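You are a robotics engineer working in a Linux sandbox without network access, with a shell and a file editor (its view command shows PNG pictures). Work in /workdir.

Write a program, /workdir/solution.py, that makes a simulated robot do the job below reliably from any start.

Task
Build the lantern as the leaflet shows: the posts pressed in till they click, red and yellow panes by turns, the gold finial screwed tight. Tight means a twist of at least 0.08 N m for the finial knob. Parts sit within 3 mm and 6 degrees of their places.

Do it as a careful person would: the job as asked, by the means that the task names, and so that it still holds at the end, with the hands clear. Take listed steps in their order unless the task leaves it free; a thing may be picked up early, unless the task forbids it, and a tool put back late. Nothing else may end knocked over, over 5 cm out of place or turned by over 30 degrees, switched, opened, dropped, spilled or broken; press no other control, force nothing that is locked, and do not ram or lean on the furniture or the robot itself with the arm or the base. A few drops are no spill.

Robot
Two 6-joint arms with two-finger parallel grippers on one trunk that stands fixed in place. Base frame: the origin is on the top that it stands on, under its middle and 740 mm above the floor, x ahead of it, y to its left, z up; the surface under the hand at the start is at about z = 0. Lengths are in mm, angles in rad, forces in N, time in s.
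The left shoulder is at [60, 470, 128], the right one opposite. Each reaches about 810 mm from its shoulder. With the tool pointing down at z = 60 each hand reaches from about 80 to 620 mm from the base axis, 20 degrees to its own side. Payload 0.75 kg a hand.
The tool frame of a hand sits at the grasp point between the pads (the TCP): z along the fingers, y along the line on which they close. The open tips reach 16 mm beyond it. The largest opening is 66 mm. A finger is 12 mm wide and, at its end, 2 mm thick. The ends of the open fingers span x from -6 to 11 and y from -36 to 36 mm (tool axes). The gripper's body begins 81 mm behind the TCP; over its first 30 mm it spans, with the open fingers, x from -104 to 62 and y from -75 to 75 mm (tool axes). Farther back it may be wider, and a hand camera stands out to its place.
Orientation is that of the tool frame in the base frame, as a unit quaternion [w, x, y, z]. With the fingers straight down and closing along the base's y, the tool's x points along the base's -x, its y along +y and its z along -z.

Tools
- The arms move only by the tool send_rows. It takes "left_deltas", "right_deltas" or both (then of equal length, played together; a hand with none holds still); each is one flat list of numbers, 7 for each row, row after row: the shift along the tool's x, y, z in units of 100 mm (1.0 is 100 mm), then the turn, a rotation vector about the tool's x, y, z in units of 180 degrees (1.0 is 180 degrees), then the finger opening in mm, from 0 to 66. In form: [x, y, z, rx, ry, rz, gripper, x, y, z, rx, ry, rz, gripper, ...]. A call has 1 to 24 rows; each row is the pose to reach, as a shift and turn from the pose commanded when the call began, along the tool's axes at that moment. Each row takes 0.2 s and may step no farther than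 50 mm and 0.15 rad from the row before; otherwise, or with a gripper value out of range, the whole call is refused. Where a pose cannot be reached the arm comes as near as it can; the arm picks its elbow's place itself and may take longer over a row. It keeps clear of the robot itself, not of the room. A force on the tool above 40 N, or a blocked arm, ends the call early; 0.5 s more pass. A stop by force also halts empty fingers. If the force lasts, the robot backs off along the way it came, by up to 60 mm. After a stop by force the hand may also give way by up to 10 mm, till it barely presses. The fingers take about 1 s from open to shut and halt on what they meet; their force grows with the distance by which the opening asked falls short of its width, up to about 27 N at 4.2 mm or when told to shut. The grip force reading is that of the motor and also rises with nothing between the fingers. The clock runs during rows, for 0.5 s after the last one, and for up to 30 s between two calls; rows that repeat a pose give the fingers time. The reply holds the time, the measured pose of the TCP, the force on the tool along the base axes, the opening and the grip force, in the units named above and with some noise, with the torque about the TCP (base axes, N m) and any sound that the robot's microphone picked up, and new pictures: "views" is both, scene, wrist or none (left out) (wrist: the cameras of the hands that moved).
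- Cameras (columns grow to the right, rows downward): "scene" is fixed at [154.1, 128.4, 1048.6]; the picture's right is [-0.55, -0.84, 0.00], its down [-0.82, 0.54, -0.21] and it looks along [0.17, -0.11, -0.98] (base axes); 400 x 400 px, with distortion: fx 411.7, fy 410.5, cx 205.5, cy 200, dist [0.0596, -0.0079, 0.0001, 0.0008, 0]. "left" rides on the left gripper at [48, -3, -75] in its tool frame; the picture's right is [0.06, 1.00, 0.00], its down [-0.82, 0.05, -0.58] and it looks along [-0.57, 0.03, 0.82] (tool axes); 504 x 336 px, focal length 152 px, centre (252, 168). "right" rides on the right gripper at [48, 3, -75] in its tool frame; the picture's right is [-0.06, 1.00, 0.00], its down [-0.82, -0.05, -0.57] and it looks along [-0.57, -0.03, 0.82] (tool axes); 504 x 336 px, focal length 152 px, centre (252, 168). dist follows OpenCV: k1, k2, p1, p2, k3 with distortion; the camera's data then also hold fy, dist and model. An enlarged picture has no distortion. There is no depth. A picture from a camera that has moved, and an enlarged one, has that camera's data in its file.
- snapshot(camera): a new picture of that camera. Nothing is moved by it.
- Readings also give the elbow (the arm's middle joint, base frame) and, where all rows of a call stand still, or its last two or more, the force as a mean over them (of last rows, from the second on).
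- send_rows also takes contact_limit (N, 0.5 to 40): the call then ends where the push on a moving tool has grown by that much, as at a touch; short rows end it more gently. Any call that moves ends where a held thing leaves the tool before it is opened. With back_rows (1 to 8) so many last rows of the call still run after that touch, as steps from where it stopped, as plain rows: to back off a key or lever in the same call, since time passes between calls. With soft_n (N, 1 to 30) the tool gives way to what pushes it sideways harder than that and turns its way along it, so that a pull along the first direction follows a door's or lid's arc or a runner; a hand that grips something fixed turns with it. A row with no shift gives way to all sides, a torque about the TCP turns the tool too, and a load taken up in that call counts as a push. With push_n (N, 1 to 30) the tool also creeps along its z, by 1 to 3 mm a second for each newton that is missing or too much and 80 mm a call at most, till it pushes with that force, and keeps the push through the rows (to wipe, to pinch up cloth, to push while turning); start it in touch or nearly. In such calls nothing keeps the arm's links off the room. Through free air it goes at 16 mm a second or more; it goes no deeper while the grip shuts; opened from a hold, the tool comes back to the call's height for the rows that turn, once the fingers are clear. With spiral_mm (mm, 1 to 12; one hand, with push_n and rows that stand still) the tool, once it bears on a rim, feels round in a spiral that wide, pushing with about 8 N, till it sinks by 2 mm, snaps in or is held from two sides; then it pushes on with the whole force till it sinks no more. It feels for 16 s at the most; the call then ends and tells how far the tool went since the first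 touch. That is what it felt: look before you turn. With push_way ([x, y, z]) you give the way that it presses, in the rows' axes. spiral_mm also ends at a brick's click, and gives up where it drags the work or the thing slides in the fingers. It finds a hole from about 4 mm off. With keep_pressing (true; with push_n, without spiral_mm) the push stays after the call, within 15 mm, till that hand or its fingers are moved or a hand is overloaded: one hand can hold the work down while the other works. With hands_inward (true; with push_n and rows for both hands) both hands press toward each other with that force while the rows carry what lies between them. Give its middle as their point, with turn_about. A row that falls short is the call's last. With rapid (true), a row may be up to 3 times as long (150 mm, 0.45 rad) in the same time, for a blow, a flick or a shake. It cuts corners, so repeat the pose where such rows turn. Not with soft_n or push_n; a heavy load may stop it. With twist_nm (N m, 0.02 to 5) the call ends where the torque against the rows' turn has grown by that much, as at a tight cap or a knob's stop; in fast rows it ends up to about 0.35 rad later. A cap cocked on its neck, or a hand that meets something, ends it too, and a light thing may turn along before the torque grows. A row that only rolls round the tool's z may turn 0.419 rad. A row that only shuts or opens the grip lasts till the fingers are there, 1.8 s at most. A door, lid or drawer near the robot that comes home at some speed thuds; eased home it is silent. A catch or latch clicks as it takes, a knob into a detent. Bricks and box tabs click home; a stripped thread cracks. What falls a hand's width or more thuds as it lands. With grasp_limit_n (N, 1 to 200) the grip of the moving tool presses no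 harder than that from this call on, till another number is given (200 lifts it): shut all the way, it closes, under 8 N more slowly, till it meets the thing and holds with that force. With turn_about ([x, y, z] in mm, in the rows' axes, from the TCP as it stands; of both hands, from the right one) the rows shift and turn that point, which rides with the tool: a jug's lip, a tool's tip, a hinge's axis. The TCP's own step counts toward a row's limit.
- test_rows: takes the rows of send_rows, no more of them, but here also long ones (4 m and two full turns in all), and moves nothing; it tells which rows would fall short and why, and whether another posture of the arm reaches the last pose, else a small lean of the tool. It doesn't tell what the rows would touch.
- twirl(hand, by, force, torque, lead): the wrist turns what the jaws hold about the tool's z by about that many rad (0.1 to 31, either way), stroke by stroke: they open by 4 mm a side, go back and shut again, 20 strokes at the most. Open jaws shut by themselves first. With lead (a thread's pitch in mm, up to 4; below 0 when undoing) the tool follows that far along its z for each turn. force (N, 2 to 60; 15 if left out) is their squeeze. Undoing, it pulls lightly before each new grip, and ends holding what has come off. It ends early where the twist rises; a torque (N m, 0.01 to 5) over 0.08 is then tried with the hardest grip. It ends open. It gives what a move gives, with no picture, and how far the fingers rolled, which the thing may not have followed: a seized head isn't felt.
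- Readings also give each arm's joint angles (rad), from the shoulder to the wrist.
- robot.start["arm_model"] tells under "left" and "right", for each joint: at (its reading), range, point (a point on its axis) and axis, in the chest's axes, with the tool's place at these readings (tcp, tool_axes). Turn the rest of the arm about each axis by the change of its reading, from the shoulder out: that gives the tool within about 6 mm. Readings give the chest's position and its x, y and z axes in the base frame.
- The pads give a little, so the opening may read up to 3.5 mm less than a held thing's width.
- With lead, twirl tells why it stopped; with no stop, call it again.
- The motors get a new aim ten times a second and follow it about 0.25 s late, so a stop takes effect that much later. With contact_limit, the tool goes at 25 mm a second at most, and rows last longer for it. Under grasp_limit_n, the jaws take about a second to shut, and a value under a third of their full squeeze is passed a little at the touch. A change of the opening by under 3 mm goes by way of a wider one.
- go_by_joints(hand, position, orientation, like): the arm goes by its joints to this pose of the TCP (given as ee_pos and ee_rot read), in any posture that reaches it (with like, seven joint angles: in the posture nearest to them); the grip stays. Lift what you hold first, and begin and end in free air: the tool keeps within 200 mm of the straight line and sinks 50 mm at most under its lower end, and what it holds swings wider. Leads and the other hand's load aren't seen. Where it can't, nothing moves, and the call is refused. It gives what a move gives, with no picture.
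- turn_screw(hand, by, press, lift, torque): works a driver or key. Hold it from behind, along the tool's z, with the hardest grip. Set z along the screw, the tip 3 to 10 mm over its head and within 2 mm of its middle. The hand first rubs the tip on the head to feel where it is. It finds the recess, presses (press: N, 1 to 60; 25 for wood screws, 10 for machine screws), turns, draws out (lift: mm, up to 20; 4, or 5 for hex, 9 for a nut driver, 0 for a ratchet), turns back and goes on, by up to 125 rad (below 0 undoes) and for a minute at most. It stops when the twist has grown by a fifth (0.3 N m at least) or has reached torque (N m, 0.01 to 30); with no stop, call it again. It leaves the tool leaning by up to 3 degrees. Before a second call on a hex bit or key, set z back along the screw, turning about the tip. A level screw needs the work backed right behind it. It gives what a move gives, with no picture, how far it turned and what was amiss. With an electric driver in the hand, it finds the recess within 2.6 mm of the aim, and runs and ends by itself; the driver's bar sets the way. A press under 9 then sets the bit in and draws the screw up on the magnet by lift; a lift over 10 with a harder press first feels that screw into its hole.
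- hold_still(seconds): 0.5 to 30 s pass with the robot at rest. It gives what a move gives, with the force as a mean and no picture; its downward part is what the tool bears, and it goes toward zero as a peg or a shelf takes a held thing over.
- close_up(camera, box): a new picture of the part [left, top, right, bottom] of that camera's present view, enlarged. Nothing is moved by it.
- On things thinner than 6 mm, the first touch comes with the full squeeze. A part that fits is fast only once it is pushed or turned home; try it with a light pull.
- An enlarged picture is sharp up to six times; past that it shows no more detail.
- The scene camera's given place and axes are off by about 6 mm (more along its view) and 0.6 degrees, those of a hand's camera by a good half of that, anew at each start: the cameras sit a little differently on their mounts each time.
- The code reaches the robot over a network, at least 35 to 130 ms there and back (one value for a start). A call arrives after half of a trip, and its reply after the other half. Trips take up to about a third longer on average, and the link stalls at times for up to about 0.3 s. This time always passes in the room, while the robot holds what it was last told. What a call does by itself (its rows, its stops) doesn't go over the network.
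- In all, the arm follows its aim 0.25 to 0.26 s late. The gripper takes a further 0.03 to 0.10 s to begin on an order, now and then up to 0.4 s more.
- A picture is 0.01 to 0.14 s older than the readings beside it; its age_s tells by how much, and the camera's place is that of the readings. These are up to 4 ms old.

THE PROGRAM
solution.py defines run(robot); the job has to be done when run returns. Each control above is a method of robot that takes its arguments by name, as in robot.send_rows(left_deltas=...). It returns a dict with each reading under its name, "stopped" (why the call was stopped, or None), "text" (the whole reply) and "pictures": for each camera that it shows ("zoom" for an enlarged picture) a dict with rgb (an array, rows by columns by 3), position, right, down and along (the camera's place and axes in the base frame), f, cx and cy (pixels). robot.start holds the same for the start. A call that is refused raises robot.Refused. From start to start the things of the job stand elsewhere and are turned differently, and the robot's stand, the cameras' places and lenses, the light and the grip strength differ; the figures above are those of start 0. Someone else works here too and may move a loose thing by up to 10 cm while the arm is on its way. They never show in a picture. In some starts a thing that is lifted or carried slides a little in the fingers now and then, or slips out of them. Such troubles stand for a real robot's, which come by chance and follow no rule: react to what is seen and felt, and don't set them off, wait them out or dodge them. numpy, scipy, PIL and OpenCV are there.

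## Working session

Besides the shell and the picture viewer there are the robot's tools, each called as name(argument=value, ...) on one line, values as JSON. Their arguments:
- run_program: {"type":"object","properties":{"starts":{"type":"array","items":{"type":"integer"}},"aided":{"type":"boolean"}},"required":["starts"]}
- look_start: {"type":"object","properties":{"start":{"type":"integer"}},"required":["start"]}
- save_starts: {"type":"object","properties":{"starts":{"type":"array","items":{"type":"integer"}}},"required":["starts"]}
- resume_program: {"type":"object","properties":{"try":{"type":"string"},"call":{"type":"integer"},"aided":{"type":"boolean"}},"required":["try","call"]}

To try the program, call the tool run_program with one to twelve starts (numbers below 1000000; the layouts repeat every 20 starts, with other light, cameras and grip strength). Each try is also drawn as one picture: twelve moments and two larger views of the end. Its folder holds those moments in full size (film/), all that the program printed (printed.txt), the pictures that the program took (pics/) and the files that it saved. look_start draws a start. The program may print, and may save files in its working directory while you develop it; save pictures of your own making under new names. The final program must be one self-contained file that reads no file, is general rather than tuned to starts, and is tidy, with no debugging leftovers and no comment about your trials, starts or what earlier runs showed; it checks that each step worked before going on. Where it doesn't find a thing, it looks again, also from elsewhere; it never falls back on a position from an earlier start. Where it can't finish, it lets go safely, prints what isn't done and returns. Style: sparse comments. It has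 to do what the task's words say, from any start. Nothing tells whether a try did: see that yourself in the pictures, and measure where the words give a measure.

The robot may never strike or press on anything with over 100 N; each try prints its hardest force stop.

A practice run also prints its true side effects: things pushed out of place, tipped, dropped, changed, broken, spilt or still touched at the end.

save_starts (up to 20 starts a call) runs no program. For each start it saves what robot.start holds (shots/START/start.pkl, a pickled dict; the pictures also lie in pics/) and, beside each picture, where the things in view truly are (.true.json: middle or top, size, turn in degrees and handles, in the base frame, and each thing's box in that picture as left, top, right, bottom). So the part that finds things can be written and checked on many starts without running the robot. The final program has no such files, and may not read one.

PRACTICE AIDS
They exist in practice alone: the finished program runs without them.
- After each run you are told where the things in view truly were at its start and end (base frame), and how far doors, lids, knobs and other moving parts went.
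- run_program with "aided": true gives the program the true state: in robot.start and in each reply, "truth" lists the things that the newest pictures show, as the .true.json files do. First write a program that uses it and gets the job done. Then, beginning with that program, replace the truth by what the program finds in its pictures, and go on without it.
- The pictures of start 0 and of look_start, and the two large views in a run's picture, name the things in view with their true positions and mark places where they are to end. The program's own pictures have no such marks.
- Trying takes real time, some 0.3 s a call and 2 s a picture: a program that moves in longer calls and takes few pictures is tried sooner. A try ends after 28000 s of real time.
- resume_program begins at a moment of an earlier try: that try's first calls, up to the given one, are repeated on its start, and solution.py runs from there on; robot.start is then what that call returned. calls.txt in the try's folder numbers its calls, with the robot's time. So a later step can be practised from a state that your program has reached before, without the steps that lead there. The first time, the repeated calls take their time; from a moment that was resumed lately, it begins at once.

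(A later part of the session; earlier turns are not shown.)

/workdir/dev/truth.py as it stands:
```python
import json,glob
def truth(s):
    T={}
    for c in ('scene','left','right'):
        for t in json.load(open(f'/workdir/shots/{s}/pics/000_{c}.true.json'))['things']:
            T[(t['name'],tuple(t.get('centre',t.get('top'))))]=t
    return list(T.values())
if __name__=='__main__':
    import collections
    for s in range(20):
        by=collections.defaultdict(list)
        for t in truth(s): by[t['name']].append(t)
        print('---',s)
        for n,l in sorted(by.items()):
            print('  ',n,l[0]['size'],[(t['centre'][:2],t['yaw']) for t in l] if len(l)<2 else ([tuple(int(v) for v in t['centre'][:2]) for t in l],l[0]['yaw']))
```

```bash
cd /workdir/dev; cat parts/20_vision.py parts/30_shapes.py
```

```text
# ---------------------------------------------------------------- edges

# An edge sample is a row: point, tangent, outward direction, and the weights of
# red, green and blue whose sum rises outward (all zero: any contrast).
ANY = (0, 0, 0)
REDDER = (1, 0, 0)
GREYER = (-0.5, 0, 0.5)
LESS_GOLD = (0, -0.5, 0.5)
LESS_GREEN = (0.3, -0.6, 0.3)
BRIGHTER = (0.33, 0.34, 0.33)
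DARKER = (-0.33, -0.34, -0.33)


def segment(a, b, outward, rise, spacing=4.0, trim=1.0):
    a, b = np.array(a, float), np.array(b, float)
    length = norm(b - a)
    along = np.linspace(trim, length - trim, max(2, int(length / spacing)))[:, None]
    tangent = (b - a) / length
    return np.c_[a + along * tangent, np.tile(np.r_[tangent, outward, rise], (len(along), 1))]


def outline(corners, rise, spacing=4.0, trim=1.0):
    corners = np.array(corners, float)
    middle = corners.mean(0)
    return np.vstack([segment(a, b, (a + b) / 2 - middle, rise, spacing, trim)
                      for a, b in zip(corners, np.roll(corners, -1, 0))])


def hexagon(radius, z=0.0):
    return np.array([polar(radius, k * SIXTH, z) for k in range(6)])


def arc(middle, radius, rise, n=16, toward=0.0, half=np.pi):
    a = toward + half * (2 * np.arange(n) + 1 - n) / n
    out = np.c_[np.cos(a), np.sin(a), 0 * a]
    return np.c_[middle + radius * out, np.cross(UP, out), out, np.tile(rise, (n, 1))]


def flanks(eye, low, high, rise, spacing=4.0):
    """The two outlines of an upright cone or cylinder between two (radius, z)."""
    toward = np.arctan2(eye[1], eye[0])
    slope = (high[0] - low[0]) / (high[1] - low[1])
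    spread = np.arccos(np.clip((low[0] + slope * (eye[2] - low[1])) / norm(eye[:2]), -1, 1))
    return np.vstack([segment(polar(low[0], a, low[1]), polar(high[0], a, high[1]),
                              polar(1, a), rise, spacing, 0.5)
                      for a in (toward - spread, toward + spread)])


def lathe(eye, profile, rise, spacing):
    """The outline of a turned body with this profile of (radius, z)."""
    radii, heights = np.array(profile, float).T
    edges = np.vstack([arc((0, 0, z), r, rise, int(2 * np.pi * r / spacing) + 4) for r, z in profile]
                      + [flanks(eye, a, b, rise, spacing) for a, b in zip(profile, profile[1:])])
    z = np.r_[heights, np.arange(heights[0], heights[-1], 0.5)]
    along = (z - eye[2]) / (edges[:, 2:3] - eye[2])
    off_axis = norm(eye[:2] + along[..., None] * (edges[:, None, :2] - eye[:2]))
    return edges[(off_axis - np.interp(z, heights, radii)).min(1) > -0.05]


def prism(eye, corners, height, rise, spacing):
    """The outline of a convex upright prism on these corners."""
    ends = np.roll(corners, -1, 0)
    outward = np.cross(ends - corners, UP)
    outward /= norm(outward)[:, None]
    facing = ((eye - corners) * outward).sum(1) > 0
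    top, edges = UP * height, []
    for k, (a, b) in enumerate(zip(corners, ends)):
        edges.append(segment(a, b, -UP, rise, spacing) if facing[k]
                     else segment(a + top, b + top, outward[k], rise, spacing))
        if facing[k] != facing[k - 1]:
            edges.append(segment(a, a + top, outward[k - facing[k]], rise, spacing))
    return np.vstack(edges)


def moved(T, edges):
    R = T[:3, :3].T
    return np.c_[apply(T, edges[:, :3]), edges[:, 3:6] @ R, edges[:, 6:9] @ R, edges[:, 9:]]


class View:
    """A picture and the camera's pose; `covered` marks what the hand hides."""

    def __init__(self, picture, T=None):
        self.rgb = picture["rgb"]
        self.light = (self.rgb.astype(np.float32) / 255) ** 2.2
        self.f = picture["f"]
        self.centre = np.array([picture["cx"], picture["cy"]]) - 0.5
        self.size = np.array(self.rgb.shape[1::-1])
        self.T = camera_pose(picture) if T is None else T
        self.covered = np.zeros(self.rgb.shape[:2], np.uint8)

    def pixels(self, P):
        X = apply(inv(self.T), P)
        return np.where(X[..., 2:] > 3, self.centre + self.f * X[..., :2] / np.maximum(X[..., 2:], 3), -1e4)

    def sample(self, image, uv, outside=0.0):
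        uv = np.clip(uv, -1e4, 1e4).astype(np.float32)
        return cv2.remap(image, uv[..., 0], uv[..., 1], cv2.INTER_LINEAR, borderValue=outside)

    def cover(self, P, margin=3):
        uv = self.pixels(P)
        uv = uv[uv[:, 0] != -1e4]
        if len(uv) > 2:
            hull = cv2.convexHull(np.clip(uv, -2e4, 2e4).astype(np.int32))
            cv2.fillConvexPoly(self.covered, hull, 255)
            cv2.polylines(self.covered, [hull], True, 255, 2 * margin)

    def shows(self, P, border=3):
        uv = self.pixels(P)
        inside = ((uv > border) & (uv < self.size - border - 1)).all(-1)
        return inside & (self.sample(self.covered, uv[None])[0] == 0)

    def find_edges(self, edges, reach):
        """For each sample: the picture's nearest matching edge, its normal, and its strength."""
        uv = self.pixels(edges[:, :3])
        along = self.pixels(edges[:, :3] + 0.05 * edges[:, 3:6]) - uv
        along /= norm(along)[:, None] + 1e-12
        normal = along[:, ::-1] * (-1, 1)
        out = self.pixels(edges[:, :3] + 0.01 * edges[:, 6:9]) - uv
        normal *= np.where((out * normal).sum(1) < 0, -1, 1)[:, None]
        s = np.arange(-reach - 3, reach + 3.1, 0.5)
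        line = uv[:, None] + s[:, None] * normal[:, None]
        profile = sum(self.sample(self.light, line + k * along[:, None]) for k in (-1.5, 0, 1.5)) / 3
        level = gaussian_filter1d(profile, 8, axis=1) + 0.008
        slope = gaussian_filter1d(profile, 1.8, axis=1, order=1)
        rise = edges[:, None, 9:]

        def rate(change):
            return np.where(rise.any(2), (change * rise).sum(2), norm(change) / 1.7)

        score = rate(slope / level[:, [len(s) // 2]])
        peaks = np.zeros_like(score)
        is_peak = (score[:, 1:-1] >= score[:, :-2]) & (score[:, 1:-1] > score[:, 2:])
        peaks[:, 1:-1] = np.where(is_peak, rate(slope / level)[:, 1:-1], 0)
        ranked = np.minimum(peaks, 0.5 * peaks + 0.05) * np.exp(-(s / reach) ** 2) * (abs(s) <= reach)
        best, k = np.clip(ranked.argmax(1), 1, len(s) - 2), np.arange(len(edges))
        a, b, c = score[k, best - 1], score[k, best], score[k, best + 1]
        offset = s[best] + np.clip(0.25 * (a - c) / np.minimum(a - 2 * b + c, -1e-9), -0.5, 0.5)
        return uv + offset[:, None] * normal, normal, peaks[k, best] * (ranked[k, best] > 0)


class Fit:
    """A shape's pose fitted to the edges in some views.

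    `doubt` is the spread of the guess (shift and turn along its own axes, or a covariance);
    `slack` is how far, in mm, the edges are looked for at first.
    """

    def __init__(self, views, shape, guess, doubt, slack, start=None):
        doubt = np.array(doubt, float)
        prior = np.linalg.inv(np.diag(doubt ** 2) if doubt.ndim == 1 else doubt)
        self.T = guess if start is None else start
        for shrink in (1, 0.7, 0.45, 0.25, 0.1, 0):
            found = [self.match(view, shape, slack * shrink) for view in views]
            for _ in range(3):
                self.info, pull = np.zeros((6, 6)), np.zeros(6)
                self.seen = self.good = 0
                for match in found:
                    pull += self.weigh(*match)
                pull += prior @ gap_between(guess, self.T)
                self.T = self.T @ step(-np.linalg.solve(self.info + prior, pull))
        self.share = self.good / max(self.seen, 1)
        off = gap_between(guess, self.T)
        self.merit = self.good - 0.5 * off @ prior @ off
        self.doubt = np.linalg.inv(self.info + prior)

    def match(self, view, shape, slack):
        eye = apply(inv(self.T), view.T[:3, 3])
        edges = shape(eye)
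        edges = edges[view.shows(apply(self.T, edges[:, :3]))]
        if not len(edges):
            return view, edges[:, :3], np.zeros((0, 2)), np.zeros((0, 2)), np.zeros(0), 1
        reach = max(2.5, slack * view.f / np.median(norm(edges[:, :3] - eye)))
        return (view, edges[:, :3], *view.find_edges(moved(self.T, edges), reach), reach)

    def weigh(self, view, points, target, normal, strength, reach):
        C = inv(view.T) @ self.T
        X = apply(C, points)
        X[:, 2] = np.maximum(X[:, 2], 3)
        miss = ((view.centre + view.f * X[:, :2] / X[:, 2:] - target) * normal).sum(1)
        push = np.c_[normal, -(normal * X[:, :2]).sum(1) / X[:, 2]] * view.f / X[:, 2:] @ C[:3, :3]
        J = np.c_[push, np.cross(points, push)]
        weight = np.clip(strength / 0.04 - 0.25, 0, 1) / (1 + (miss / (0.4 * reach)) ** 2) ** 2
        weight *= (2.5 / reach) ** 0.5
        self.info += J.T @ (J * weight[:, None])
        self.seen += len(points)
        self.good += int(((abs(miss) < 1.2) & (strength > 0.02)).sum())
        return J.T @ (weight * miss)



# ---------------------------------------------------------------- shapes

BASE_TOP = 30.0
HOLE_RING = 68.0
SLOT_RING = HOLE_RING * np.cos(SIXTH / 2)


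def rectangle(half_x, half_y, z=0.0):
    return np.array([(half_x, half_y, z), (-half_x, half_y, z),
                     (-half_x, -half_y, z), (half_x, -half_y, z)])


def hole_place(k):
    return flat(*polar(HOLE_RING, k * SIXTH), k * SIXTH)


def slot_place(k):
    return flat(*polar(SLOT_RING, (k + 0.5) * SIXTH), (k + 0.5) * SIXTH)


BASE_EDGES = np.vstack(
    [arc(hole_place(k)[:3, 3], 4.3, REDDER, 12) for k in range(6)]
    + [outline(apply(slot_place(k), rectangle(2.8, 25.45)), REDDER) for k in range(6)]
    + [arc(np.zeros(3), 19.7, ANY, 24), outline(hexagon(88), ANY, 6, 3)])


def base_edges(eye):
    return BASE_EDGES


def finger_edges(gap):
    corners = np.array([(11.29, 10.02, 0), (7.78, 1.62, 18.39), (8.23, -0.07, 17.25),
                        (-1.68, -0.15, 17.16), (-8.11, 1.67, 0)]) + (0, gap / 2, 0)
    sides = [(0, (0, 1, 0)), (2, (0, -1, 0)), (3, (-1, -1, 0))]
    return np.vstack([segment(corners[i] * flip, corners[i + 1] * flip, out * flip, BRIGHTER, 1.5)
                      for i, out in sides for flip in (np.ones(3), np.array([1, -1, 1]))])


def post_edges(eye):
    near = np.arctan2(eye[1], eye[0])
    return np.vstack([flanks(eye, (7.33, 28), (7.33, 116), ANY, 5),
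                      flanks(eye, (7.33, 122), (7.33, 133), ANY, 3),
                      arc((0, 0, 11), 7.33, ANY, 11, near, 1.2),
                      arc((0, 0, 26.7), 7.33, DARKER, 11, near, 1.2),
                      arc((0, 0, 120.8), 7.33, DARKER, 9, near, 1.2),
                      arc((0, 0, 133), 7.33, ANY, 16, near, 2.4),
                      arc((0, 0, 133), 3.7, LESS_GOLD, 6, near, 1.2),
                      flanks(eye, (3.7, 133), (3.7, 138.3), LESS_GOLD, 1.5),
                      flanks(eye, (3.7, 138.3), (1.25, 145.5), LESS_GOLD, 1.5),
                      arc((0, 0, 145.5), 1.25, LESS_GOLD, 3, near + np.pi, 1.0)])


def pane_edges(eye):
    ends = [segment((-2.5, y, z), (2.5, y, z), out, rise, 0.6, 0.6) for y in (-25, 25)
            for z, out, rise in ((132, (0, y, 0), ANY), (2.7, -UP, GREYER)) if z > 99 or y * eye[1] > 625]
    return np.vstack([prism(eye, rectangle(2.5, 25, 2.7), 129.3, GREYER, 3), *ends])


def candle_edges(eye):
    near = np.arctan2(eye[1], eye[0])
    return np.vstack([flanks(eye, (19.1, 3), (19.1, 54), ANY, 4), arc((0, 0, 54.6), 19, ANY, 14, near, 1.6),
                      arc((0, 0, 56), 16.6, ANY, 24), arc((0, 0, 0), 19.1, ANY, 12, near, 1.0),
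                      lathe(eye, [(4.1, 59), (0.85, 71)], GREYER, 2.5)])


FRAME_EDGES = np.vstack([outline(hexagon(89.6, 14), ANY, 6, 3), outline(hexagon(52, 14), ANY, 5, 3)]
                        + [arc(polar(HOLE_RING, k * SIXTH, 14), 4.85, ANY, 10) for k in range(6)])


def frame_edges(eye):
    return FRAME_EDGES


ROOF_EDGES = np.vstack(
    [outline(hexagon(84.3, 12.5), GREYER, 5, 4), outline(hexagon(16.1, 59.7), ANY, 4, 2)]
    + [moved(flat(0, 0, 0, k * SIXTH), segment((r0, y, z0), (r1, y, z1), (0, y, 0), LESS_GREEN, 7, 3))
       for k in range(6) for y in (-1.05, 1.05)
       for r0, z0, r1, z1 in ((84.3, 13, 45.2, 22.1), (45.2, 22.1, 16.5, 40.4))])


def roof_edges(eye):
    sight = eye - ROOF_EDGES[:, :3]
    share = np.clip(-(ROOF_EDGES[:, :2] * sight[:, :2]).sum(1) / norm(sight[:, :2]) ** 2, 0, 1)
    nearest = ROOF_EDGES[:, :3] + share[:, None] * sight
    hidden = (share > 0) & (norm(nearest[:, :2]) < np.interp(nearest[:, 2], (22, 40, 66, 67), (45, 18, 18, -1)))
    return ROOF_EDGES[~hidden | (ROOF_EDGES[:, 2] > 59)]


def finial_edges(eye):
    profile = [(11.5, 0), (11.5, 10), (10.8, 10.5), (13.4, 14), (13.4, 26), (6, 32.5), (7, 36.5), (2, 43)]
    return lathe(eye, profile, GREYER, 2.0)


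def ring_of(radius, n, *solid):
    return [(*polar(radius, 2 * np.pi * k / n)[:2], *solid) for k in range(n)]


def grasps(point, heading, leans, cost=0.0):
    """Tool poses in a part's frame, the pads on `point`, each with what speaks against it."""
    return [(pointing(point, heading, lean * DEG) @ pose(-PADS), cost + ((lean - 5) / 22) ** 2)
            for lean in leans]


class Kind:
    """What is known of a sort of part.

    solids: upright cylinders (x, y, radius, bottom, top) that fill it
    folds: the number of turns about its axis that leave it the same
    rest: its height as laid out; width: its width between the pads
    opening, hover: the fingers' gap and the height from which they go down to it
    """

    def __init__(self, name, edges, solids, folds, rest=0.0, grips=(), width=0, opening=0, hover=0):
        self.name, self.edges, self.folds, self.rest = name, edges, folds, rest
        self.grips, self.width, self.opening, self.hover = grips, width, opening, hover
        self.solids = np.array(solids, float)
        self.height = self.solids[:, 4].max()
        self.turns = np.array([flat(0, 0, 0, 2 * np.pi * k / folds) for k in range(folds)])
        balls = []
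        for x, y, r, low, high in solids:
            inset = min(r, (high - low) / 2)
            n = 1 + int(np.ceil((high - low - 2 * inset) / max(r, 12)))
            balls += [(x, y, z, r) for z in np.linspace(low + inset, high - inset, n)]
        self.balls = np.array(balls)
        self.hulls = [np.array([polar(r * 1.04, a, z) + (x, y, 0) for z in (low, high)
                                for a in np.arange(12) * np.pi / 6]) for x, y, r, low, high in solids]


BASE = Kind("base", base_edges, [(0, 0, 90, -BASE_TOP, 0)], 6, BASE_TOP)
CANDLE = Kind("candle", candle_edges, [(0, 0, 19, 0, 56), (0, 0, 4.5, 56, 72)], 24,
              grips=grasps((0, 0, 42), 0, range(0, 50, 7)), width=38, opening=58, hover=55)
POST = Kind("post", post_edges, [(0, 0, 4, 0, 10), (0, 0, 7.5, 10, 134), (0, 0, 4, 134, 146)], 24, 6,
            grasps((0, 0, 108), 0, range(12, 45, 6)),
            width=15, opening=30, hover=55)
PANE = Kind("pane", pane_edges, [(0, y, 3.2, 0, 132) for y in np.linspace(-22, 22, 7)], 2, 5,
            grasps((0, 0, 112), np.pi / 2, range(-14, 40, 7)), width=5, opening=20, hover=45)
FRAME = Kind("frame", frame_edges, ring_of(69, 18, 18, 0, 14), 6,
             grips=[grip for turn in (-1, 1) for grip in
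                    grasps(polar(61.5, SIXTH / 2, 10.5), (0.5 + 1.5 * turn) * SIXTH, range(0, 30, 7))],
             width=33, opening=52, hover=60)
ROOF = Kind("roof", roof_edges, ring_of(66, 18, 16, 0, 18) + [(0, 0, 50, 0, 26), (0, 0, 30, 20, 38), (0, 0, 16, 35, 60), (0, 0, 3, 60, 70)], 6,
            grips=grasps((0, 0, 52), 0, range(0, 36, 7)), width=28, opening=48, hover=70)
FINIAL = Kind("finial", finial_edges, [(0, 0, 13.5, 0, 43)], 24,
              grips=grasps((0, 0, 21), 0, range(0, 50, 7)), width=27, opening=48, hover=50)


class Thing:
    def __init__(self, kind, T, colour=None):
        self.kind, self.T, self.colour = kind, T, colour
        self.placed = False
        self.sunk = 12.0 if kind is PANE else -np.inf

    def edges(self, eye):
        edges = self.kind.edges(eye)
        return edges[edges[:, 2] > self.sunk]

    def points(self, grow=0.0):
        P = np.vstack(self.kind.hulls)
        return apply(self.T, P + grow * np.sign(P - P.mean(0)))

    def middle(self):
        return apply(self.T, UP * self.kind.height / 2)

    def solids(self):
        S = self.kind.solids
        return np.c_[apply(self.T, S[:, :3] * (1, 1, 0))[:, :2], S[:, 2], S[:, 3:] + self.T[2, 3]]
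```

```bash
cd /workdir/dev; cat parts/40_room.py parts/50_spot.py parts/60_job.py
```

```text
# ---------------------------------------------------------------- free ways

FIXTURES = [(0, 0, 3000, -100, 0), (0, 0, 45, 0, 1000), (60, 470, 115, 0, 210), (60, -470, 115, 0, 210)]


def hand_balls(gap):
    """Spheres (x, y, z, radius) that outline the hand."""
    finger = np.vstack([np.linspace(a, b, 10) for a, b in zip(FINGER[:4], FINGER[4:])])
    finger = np.c_[finger + (0, gap / 2, 0), np.zeros(len(finger))]
    rail = [(x, y, -93, 14) for x in (-18, 0, 18) for y in np.linspace(-62, 62, 7)]
    cameras = [(48, y, -80, 16) for y in (-10, 10)] + [(x, 0, -115, 32) for x in (-75, -40, 30)]
    return np.vstack([finger, finger * (1, -1, 1, 1), rail, cameras,
                      [(0, 0, z, 42) for z in (-140, -170, -200)]])


class Room:
    """Distances from an arm, and what it holds, to the things around it."""

    def __init__(self, arm, things, gap, hold=None, kind=None):
        self.arm = arm
        self.solids = np.vstack([FIXTURES] + [thing.solids() for thing in things])
        self.balls = hand_balls(gap)
        if kind:
            self.balls = np.vstack([self.balls, np.c_[apply(hold, kind.balls[:, :3]), kind.balls[:, 3]]])

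    def clearance(self, tool):
        """The least distance for each of these tool poses."""
        P = self.balls[:, :3] @ tool[..., :3, :3].swapaxes(-1, -2) + tool[..., None, :3, 3]
        points = P.reshape(-1, 3)
        x, y, r, low, high = self.solids.T
        near = ((x + r > points[:, 0].min() - 70) & (x - r < points[:, 0].max() + 70)
                & (y + r > points[:, 1].min() - 70) & (y - r < points[:, 1].max() + 70))
        x, y, r, low, high = self.solids[near].T
        aside = np.hypot(P[..., :1] - x, P[..., 1:2] - y) - r
        above = np.maximum(P[..., 2:] - high, low - P[..., 2:])
        away = np.where((aside > 0) & (above > 0), np.hypot(aside, above), np.maximum(aside, above))
        return (away.min(-1) - self.balls[:, 3]).min(-1)

    def way(self, goal):
        """Corners of a free joint path from here to the goal."""
        for margin, widening in ((16, 0.2), (10, 0.1), (5, 0.02)):
            corners = self.search(goal, margin, widening)
            if corners:
                return corners
        raise Trouble(f"no free way for the {self.arm.hand} arm")

    def search(self, goal, margin, widening):
        """A lazy roadmap; near its ends the path may be as tight as they are."""
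        arm, rng = self.arm, np.random.default_rng(margin)
        nodes = [arm.q, goal]
        ends = arm.tool(np.array(nodes))
        end_room = self.clearance(ends)
        known = {}

        def free(a, b):
            reach = abs(b - a) @ (600, 550, 400, 300, 330, 150)
            tool = arm.tool(np.linspace(a, b, int(reach / 14) + 2))
            off = norm(tool[:, None, :3, 3] - ends[:, :3, 3])
            need = np.minimum((end_room - 1.5 + widening * off).min(1), margin)
            return all((self.clearance(tool[i:i + 12]) >= need[i:i + 12]).all() for i in range(0, len(tool), 12))

        for _ in range(5):
            probes = apply_all(arm.tool(np.array(nodes)), [(0, 0, 100), (0, 80, -100), (0, -80, -100)])
            length = norm(probes[:, None] - probes).mean(-1) + 40
            for (i, j), ok in known.items():
                if not ok:
                    length[i, j] = length[j, i] = 0
            while True:
                before = dijkstra(length, indices=1, return_predecessors=True)[1]
                if before[0] < 0:
                    break
                route = [0]
                while route[-1] != 1:
                    route.append(before[route[-1]])
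                for i, j in zip(route, route[1:]):
                    if (i, j) not in known:
                        known[i, j] = known[j, i] = free(nodes[i], nodes[j])
                    if not known[i, j]:
                        length[i, j] = length[j, i] = 0
                        break
                else:
                    return [nodes[i] for i in route]
            for _ in range(24):
                share = np.clip(rng.uniform(-0.6, 1.6), 0, 1)
                q = arm.q + (goal - arm.q) * share
                T = arm.tool(q)
                rise = rng.uniform(0, 190)
                T[:3, 3] += UP * rise - polar(rng.uniform(0, 1.3) ** 2 * rise, arm.heading(T[:3, 3]))
                T[:2, 3] += rng.normal(0, 30, 2) * (rng.random() < 0.6)
                q = arm.reach(T, q)
                if q is not None and self.clearance(T) > min(margin, end_room.min() + 4):
                    nodes.append(q)
        return None


def apply_all(T, P):
    return np.asarray(P, float) @ T[:, :3, :3].swapaxes(1, 2) + T[:, None, :3, 3]


# ---------------------------------------------------------------- spotting

def spot_base(view, around, reach):
    """The best guess at the base, from the dark hexagon of its slots."""
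    pitch = 1.5
    g = np.arange(-reach - 85, reach + 85, pitch)
    grid = around + np.stack([*np.meshgrid(g, g), np.zeros((len(g), len(g)))], -1)
    image = view.sample(np.log(view.rgb[..., 0].astype(np.float32) + 20), view.pixels(grid), 4.5)
    image = cv2.morphologyEx(image, cv2.MORPH_BLACKHAT, np.ones((9, 9), np.uint8))
    image = cv2.GaussianBlur(np.minimum(image, 0.6), (0, 0), 1.2)
    found = []
    for scale in (0.94, 1, 1.06):
        for yaw in np.arange(0, SIXTH, 3 * DEG):
            mask = np.zeros((111, 111), np.float32)
            corners = apply(flat(55, 55, 0, yaw), hexagon(HOLE_RING * scale / pitch))[:, :2]
            cv2.polylines(mask, [corners.round().astype(np.int32)], True, 1, 3)
            match = cv2.matchTemplate(image, cv2.GaussianBlur(mask, (0, 0), 1.2), cv2.TM_CCOEFF_NORMED)
            _, score, _, (i, j) = cv2.minMaxLoc(match)
            found.append((score, scale, yaw, i, j))
    _, scale, yaw, i, j = max(found)
    eye = view.T[:3, 3]
    return flat(*(eye + (grid[j + 55, i + 55] - eye) / scale), yaw)


# ---------------------------------------------------------------- the job

ERROR_SPREAD = np.array([0.01, 0.01, 0.01, 0.05, 0.05, 0.05, 1.2, 0.6, 2, 0.01, 0.01, 0.01, 2, 2, 3])
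SAFE_HEIGHT = 215.0


class Job:
    def __init__(self, robot):
        self.arms = [Arm(robot, hand) for hand in ("left", "right")]
        self.left, self.right = self.arms
        self.things = []
        self.base = None

    # ------------------------------------------------------------ moving

    def room(self, arm, gap=None, without=()):
        things = [t for t in self.things if t is not arm.load and t not in without]
        return Room(arm, things, arm.gap if gap is None else gap, arm.hold, arm.load and arm.load.kind)

    def travel(self, arm, goal, grip=None, pace=40.0):
        q = arm.reach(goal) if goal.ndim == 2 else goal
        if q is None:
            raise Trouble(f"out of the {arm.hand} arm's reach")
        gap = arm.gap if grip is None else max(grip, arm.gap)
        room = self.room(arm, gap)
        if room.clearance(arm.tool(q)) < 0:
            raise Trouble(f"no room for the {arm.hand} hand")
        arm.follow(arm.spaced(room.way(q), pace), grip)
        if not arm.aim_known:
            arm.fix_aim()

    def park(self, arm):
        self.travel(arm, pointing((290, arm.side * 410, 280), -arm.side * 0.3))

    # ------------------------------------------------------------ calibrating

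    def find_fingers(self, arm):
        """Where the camera sits against the fingers."""
        for _ in range(3):
            view = arm.look(apply(arm.tool(), [(0, y, z) for y in (-42, 42) for z in (-5, 30)]))
            view.T, view.covered = arm.mount, 0 * view.covered
            edges = finger_edges(arm.gap)
            fit = Fit([view], lambda eye: edges, np.eye(4), (6, 6, 8, 1e-4, 1e-4, 1e-4), 7)
            if fit.share > 0.7:
                arm.lens = inv(fit.T) @ arm.mount
                arm.error[6:9] = gap_between(arm.mount, arm.lens)[:3]
                return
            arm.glide(pose((25, -arm.side * 30, 0)) @ arm.tool(), 30)
        raise Trouble(f"cannot make out the {arm.hand} fingers")

    def sight_base(self, view, around, reach):
        guess = spot_base(view, around, reach)
        fit = Fit([view], base_edges, guess, (20, 20, 20, 0.1, 0.1, 0.1), 7)
        return fit if fit.share > 0.7 and fit.seen > 150 else None

    def calibrate(self, arm, sightings):
        """Fits the joints' offsets and the camera's mount so that all sightings of the base agree."""
        mean = np.r_[np.zeros(6), gap_between(arm.mount, arm.lens)[:3], np.zeros(6)]
        known = self.base is not None
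        start = self.base.T if known else sightings[0][0].T @ sightings[0][1]
        start = np.array([*start[:2, 3], yaw_of(start)])

        def misses(x):
            error, (bx, by, yaw) = mean + x[:15] * ERROR_SPREAD, start + x[15:] * (not known)
            out = [x[:15], x[15:] * 1e-3]
            for view, seen in sightings:
                T = arm.camera(view.q, error) @ seen
                T = T @ flat(0, 0, 0, -SIXTH * round((yaw_of(T) - yaw) / SIXTH))
                out.append(gap_between(flat(bx, by, BASE_TOP, yaw), T) / (0.3, 0.3, 0.5, 0.003, 0.003, 0.002))
            return np.concatenate(out)

        x = least_squares(misses, np.zeros(18), loss="soft_l1", f_scale=2).x
        arm.error = mean + x[:15] * ERROR_SPREAD
        arm.lens[:3, :3] = arm.mount[:3, :3] @ rot(arm.error[9:12])
        if not known:
            bx, by, yaw = start + x[15:]
            self.base = Thing(BASE, flat(bx, by, BASE_TOP, yaw))
            self.things.append(self.base)

    def study_base(self, arm, middle):
        sightings = []
        for turn, lean, aside in ((0, 0, 0), (85, 0, 0), (30, 22, 30), (0, 40, 0), (-30, 22, -30),
                                  (-85, 0, 0), (-140, -12, 0), (10, 15, 0)):
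            heading = arm.heading(middle) + turn * arm.side * DEG
            for more in (0, 8, 16, 24):
                T = pointing(middle, heading, lean * DEG)
                T[:3, :3] = rot(polar(-more * DEG, arm.heading(middle) + np.pi / 2)) @ T[:3, :3]
                T = T @ pose((8, aside, -(SAFE_HEIGHT - middle[2]) / -T[2, 2]))
                q = arm.reach(T)
                if q is not None:
                    break
            else:
                continue
            self.travel(arm, q)
            view = arm.look(Thing(BASE, pose(middle)).points(15))
            fit = self.sight_base(view, middle, 60)
            if fit:
                sightings.append((view, inv(view.T) @ fit.T))
        if len(sightings) < 4:
            raise Trouble(f"the {arm.hand} camera does not see the base")
        self.calibrate(arm, sightings)
```

```bash
cd /workdir/dev; cat parts/70_handle.py; cat build.sh harness.py xc.py
```

```text
    # ------------------------------------------------------------ looking at a part

    def view_of(self, arm, thing, grow=8.0):
        """A view of the thing, with what stands before it marked as covered."""
        if arm.load:
            arm.load.T = arm.held()
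        view = arm.look(thing.points(grow))
        eye = view.T[:3, 3]
        for other in self.things:
            nearer = norm((other.T[:3, 3] - eye)[:2]) < norm((thing.T[:3, 3] - eye)[:2])
            higher = other.T[2, 3] + other.kind.height > thing.T[2, 3] + 15
            if other is not thing and higher and (nearer or thing.kind.height < 20):
                for hull in other.kind.hulls:
                    view.cover(apply(other.T, hull))
        return view

    def refit(self, view, thing, doubt, slack, nudges=()):
        """The best fit of the thing's edges, starting also from nudged poses."""
        fits = [Fit([view], thing.edges, thing.T, doubt, slack, nudge @ thing.T)
                for nudge in [np.eye(4), *nudges]]
        return max(fits, key=lambda fit: fit.merit)

    def refit_resting(self, arm, thing, reach=6.0):
        view = self.view_of(arm, thing, reach + 6)
        away = thing.T[:3, 3] - view.T[:3, 3]
        nudges = [pose(polar(d * reach, np.arctan2(away[1], away[0]))) for d in (-1, -0.5, 0, 0.5, 1)]
        doubt = np.array([reach, reach, 1.5, 0.005, 0.005, 0.1 if thing.kind.folds < 12 else 1e-3])
        if thing.kind is PANE:
            doubt[3:5] = 0.01, 0.04
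            nudges = [n @ thing.T @ step((0, 0, 0, 0, a * DEG, 0)) @ inv(thing.T)
                      for n in nudges[::2] for a in (-4, -2, 0, 2, 4)]
        return self.refit(view, thing, doubt, reach, nudges)

    # ------------------------------------------------------------ picking

    def best_turn(self, arm, room, T, turns, grip, lift):
        """Of the part's like poses T @ turn, the one that suits the arm best, and its cost."""
        tools = np.array([pose(UP * dz) @ T @ turns @ grip for dz in (0, lift / 2, lift)])
        cost = arm.strain(tools).mean(0)
        open_ = np.isfinite(cost)
        if open_.any():
            clear = room.clearance(tools[:, open_]).min(0)
            cost[open_] += np.where(clear > 1, np.maximum(12 - clear, 0) ** 2 / 30, np.inf)
        for k in np.argsort(cost)[:3]:
            if np.isfinite(cost[k]) and all(arm.reach(tool) is not None for tool in tools[::2, k]):
                return T @ turns[k], cost[k]
        return T, np.inf

    def choose_grip(self, arm, thing, place, lift):
        """The cost, the part's pose and the grip that serve both to take it and to put it down."""
        kind = thing.kind
        others = [t for t in self.things if t is not thing]
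        taking, putting = Room(arm, others, kind.opening), Room(arm, others, kind.width + 12)
        options = [(np.inf, None, None)]
        for grip, cost in kind.grips:
            if cost < min(option[0] for option in options):
                cost += self.best_turn(arm, putting, place, kind.turns, grip, lift)[1]
                if np.isfinite(cost):
                    T, more = self.best_turn(arm, taking, thing.T, kind.turns, grip, kind.hover)
                    options.append((cost + more, T, grip))
        return min(options, key=lambda option: option[0])

    def take(self, arm, thing, T, grip):
        kind = thing.kind
        thing.T = T
        self.travel(arm, raised(T @ grip, kind.hover), kind.opening)
        fit = self.refit_resting(arm, thing)
        if fit.share < 0.5:
            raise Trouble(f"the {kind.name} is not where it was")
        thing.T = fit.T
        path = arm.line(thing.T @ grip, 12)
        arm.follow(path)
        arm.settle(path[-1], PADS, 0.9, 4)
        arm.set_grip(0)
        if not kind.width - 4.5 < arm.gap < kind.width + 1.5:
            raise Trouble(f"missed the {kind.name}")
        arm.load, arm.hold = thing, inv(arm.tool()) @ thing.T
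        thing.sunk = -np.inf
        arm.glide(flat(*thing.T[:2, 3], thing.T[2, 3] + 35, yaw_of(thing.T)) @ inv(arm.hold), 7)

    def measure_hold(self, arm, fresh=False):
        """Sees how the part sits in the fingers; a known hold gives way only to a clearly better fit."""
        thing = arm.load
        view = self.view_of(arm, thing)
        pads = view.tool @ pose(PADS)
        lever = carried(inv(thing.T) @ pads) * (3, 0.7, 3, 0.012, 0.05, 0.012)
        nudges = [pads @ step((0, 0, 0, 0, a * DEG, 0)) @ inv(pads) for a in (-3, -1.5, 1.5, 3)]
        fit = self.refit(view, thing, lever @ lever.T, 3, nudges)
        if not fresh:
            same = self.refit(view, thing, lever @ lever.T / 900, 1)
            if fit.good < 1.1 * same.good + 3:
                fit = same
        arm.hold = inv(view.tool) @ fit.T
        return fit

    def overlook(self, arm, middle, height=SAFE_HEIGHT):
        """Goes to where the camera has a good view of this point."""
        here = arm.tool()
        tools = []
        for lean in (0, 10, 20, 30, 40):
            for turn in (0, -30, 30, -60, 60):
                T = pointing(middle, arm.heading(middle) + turn * DEG, lean * DEG)
                tools.append(T @ pose((8, 0, -(height - middle[2]) / -T[2, 2])))
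        tools = np.array(tools)
        cost = arm.strain(tools) + norm(tools[:, :3, 3] - here[:3, 3]) / 300 + 4 * (1 + tools[:, 2, 2])
        cost[self.room(arm).clearance(tools) < 16] = np.inf
        for k in np.argsort(cost)[:4]:
            q = arm.reach(tools[k]) if np.isfinite(cost[k]) else None
            if q is not None:
                return self.travel(arm, q)
        raise Trouble(f"the {arm.hand} camera finds no place to look from")

    def shift_base(self, T):
        """Takes the base, and all that stands on it, to be at T."""
        change = flat(*T[:2, 3], BASE_TOP, yaw_of(T)) @ inv(self.base.T)
        for thing in self.things:
            if thing.placed or thing is self.base:
                thing.T = change @ thing.T

    def check_base(self, arm):
        self.overlook(arm, self.base.T[:3, 3])
        fit = self.refit(self.view_of(arm, self.base, 12), self.base, (8, 8, 1, 0.004, 0.004, 0.08), 8)
        self.shift_base(fit.T)
        return fit

    # ------------------------------------------------------------ putting in

    def peck(self, arm, touch, depth=4.0):
        """Hovers just over the pose of first touch, then dips by the shoulder; tells how far it sank."""
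        q = arm.line(touch @ inv(arm.hold), 50)[-1]
        rise = np.eye(6)[1] / arm.jacobian(q, touch[:3, 3])[2, 1]
        arm.glide(arm.tool(q + 5 * rise), 4)
        arm.settle(q + (arm.held()[2, 3] - touch[2, 3]) * rise, arm.hold[:3, 3], 0.6, 3)
        self.hovered = arm.held()[:3, 3] - touch[:3, 3]
        dip = (arm.held()[2, 3] - touch[2, 3] + depth) * rise
        arm.follow([arm.q - dip * k / 3 for k in (1, 2, 3)])
        return touch[2, 3] - arm.held()[2, 3]
#!/bin/bash
# build.sh [experiment file]
cd /workdir/dev; cat parts/*.py > lib.py
if [ -n "$1" ]; then cat lib.py harness.py $1 > ../solution.py; else cp lib.py ../solution.py; fi; python3 -m py_compile ../solution.py


import sys, pickle, time, traceback, os, glob
sys.path.insert(0,'/workdir/dev')
from logger import Proxy
import tools
np.set_printoptions(suppress=True,linewidth=170,precision=2)
K6=np.array([1,1,1,57.3,57.3,57.3])
def say(*a): print(f'[{H.R.calls()}]',*a,flush=True)
class H:
    R=None
def begin(robot,resume=None):
    R=H.R=Proxy(robot); tools.watch(globals(),R)
    if resume is None: return Job(R)
    job,n=tools.restore(globals(),resume,R); R.offset=n
    for a in job.arms: a.take_in(robot.start)
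    return job
def checkpoint(job,name): tools.store(job,name,H.R.calls()); say('checkpoint',name)
_follow=Arm.follow
def _logged(s,path,*a,**k):
    q0=s.q.copy(); _follow(s,path,*a,**k); H.R.note('follow',s.hand,q0,np.array(path),s.q.copy(),s.aim_known,s.load.kind.name if s.load else None)
Arm.follow=_logged
from truth import truth
def from_truth(job,s):
    for t in truth(s)+([dict(name='yellow pane',centre=[398,-345],yaw=-86)] if s==0 else []):
        x,y=t['centre'][:2]; yaw=t['yaw']*DEG
        k={'lantern post':POST,'red pane':PANE,'yellow pane':PANE,'electric candle':CANDLE,'lantern frame':FRAME,'lantern roof':ROOF,'finial knob':FINIAL}.get(t['name'])
        if k: job.things.append(Thing(k,flat(x,y,k.rest,yaw+(np.pi/2 if k is PANE else 0)),t['name'].split()[0]))
def setup(job,s):
    for a in job.arms:
        a.glide(pose(UP*max(0,250-a.tool()[2,3]))@a.tool(),30) if a.tool()[2,3]<230 else 0
        job.travel(a,pointing((290,a.side*410,280),-a.side*.3),44)
        job.find_fingers(a); say(a.hand,gap_between(a.mount,a.lens)*K6)
        a.set_grip(66)
    for a in job.arms[::-1]:
        job.study_base(a,np.array([280.,-70,30])); say(a.hand,a.error*np.r_[[57.3]*6,K6,1,1,1],job.base.T[:3,3])
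        job.park(a)
    from_truth(job,s)
    checkpoint(job,'cal')
def sideview(job,b,p,tag,half=30,dist=90,leans=(65,55,45),heads=(0,15,-15,30,-30,50,-50,75,-75),height=0):
    for lean in leans:
        for h in heads:
            T=pointing(p+UP*height,b.heading(p)+h*DEG,lean*DEG)@pose((25,0,-dist)); q=b.reach(T)
            if q is not None and job.room(b).clearance(T)>14:
                job.travel(b,q); v=b.look(p+half*np.array([(1,1,1),(-1,-1,1),(1,-1,-1),(-1,1,-1)])); H.R.note('side',tag,v,p); return v
    say('no side view',tag)
def one(job,k): return [t for t in job.things if t.kind is k][0]
def text(r): return [l[:90] for l in r['text'].splitlines() if any(w in l for w in('heard','stopped','since'))  and not l.startswith('right_')]
def guarded(body,resume=None):
    def run(robot):
        job=begin(robot,resume)
        for t in job.things: t.__dict__.setdefault('sunk',12. if t.kind is PANE and t is not job.right.load else -np.inf)
        try: body(job)
        except Exception: print(''.join(traceback.format_exc().splitlines(True)[-7:])); checkpoint(job,'fail')
        finally: H.R.save()
    return run
def spiral(a,push=5,mm=3):
    down=a.tool()[:3,:3].T@-UP
    r=a.call('send_rows',**{a.hand+'_deltas':[0,0,0,0,0,0,0]*2},push_n=push,spiral_mm=mm,push_way=down.tolist()); a.lose_aim(); return r
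def to_place(job,a,thing,place,lift):
    k=thing.kind; B=job.base.T
    P,c=job.best_turn(a,Room(a,[t for t in job.things if t is not thing],k.width+12),place,k.turns,inv(a.hold),lift)
    job.travel(a,raised(P,lift)@inv(a.hold))
    h0=a.hold.copy(); f=job.measure_hold(a); say('hold',gap_between(h0,a.hold)*K6,round(f.share,2))
    f=job.refit(job.view_of(a,job.base),job.base,(1,1,.7,.004,.004,.004),2.5); say('base',gap_between(B,f.T)*K6,round(f.share,2),f.seen)
    return f.T@inv(B)@P
def fetch(job,a,things,place,lift):
    opts=[(job.choose_grip(a,t,place,lift),t) for t in sorted(things,key=lambda t:norm(t.T[:3,3]-a.shoulder))[:2]]
    (c,T,G),t=min(opts,key=lambda o:o[0][0]); say(t.kind.name,'cost %.1f lean %.0f'%(c,np.arccos(-G[2,2])/DEG))
    job.take(a,t,T,G); h0=a.hold.copy(); f=job.measure_hold(a,True); say('hold',gap_between(inv(G),h0)*K6,gap_between(h0,a.hold)*K6,round(f.share,2),a.gap)
    return t
def leave(job,a,thing,P,up=50):
    a.set_grip(thing.kind.width+12); a.load=None; thing.T=P; thing.placed=True
    a.glide(raised(a.tool(),up),12); B=job.base.T
    f=job.check_base(a); say('base moved',gap_between(B,f.T)*K6,round(f.share,2),f.seen)
```

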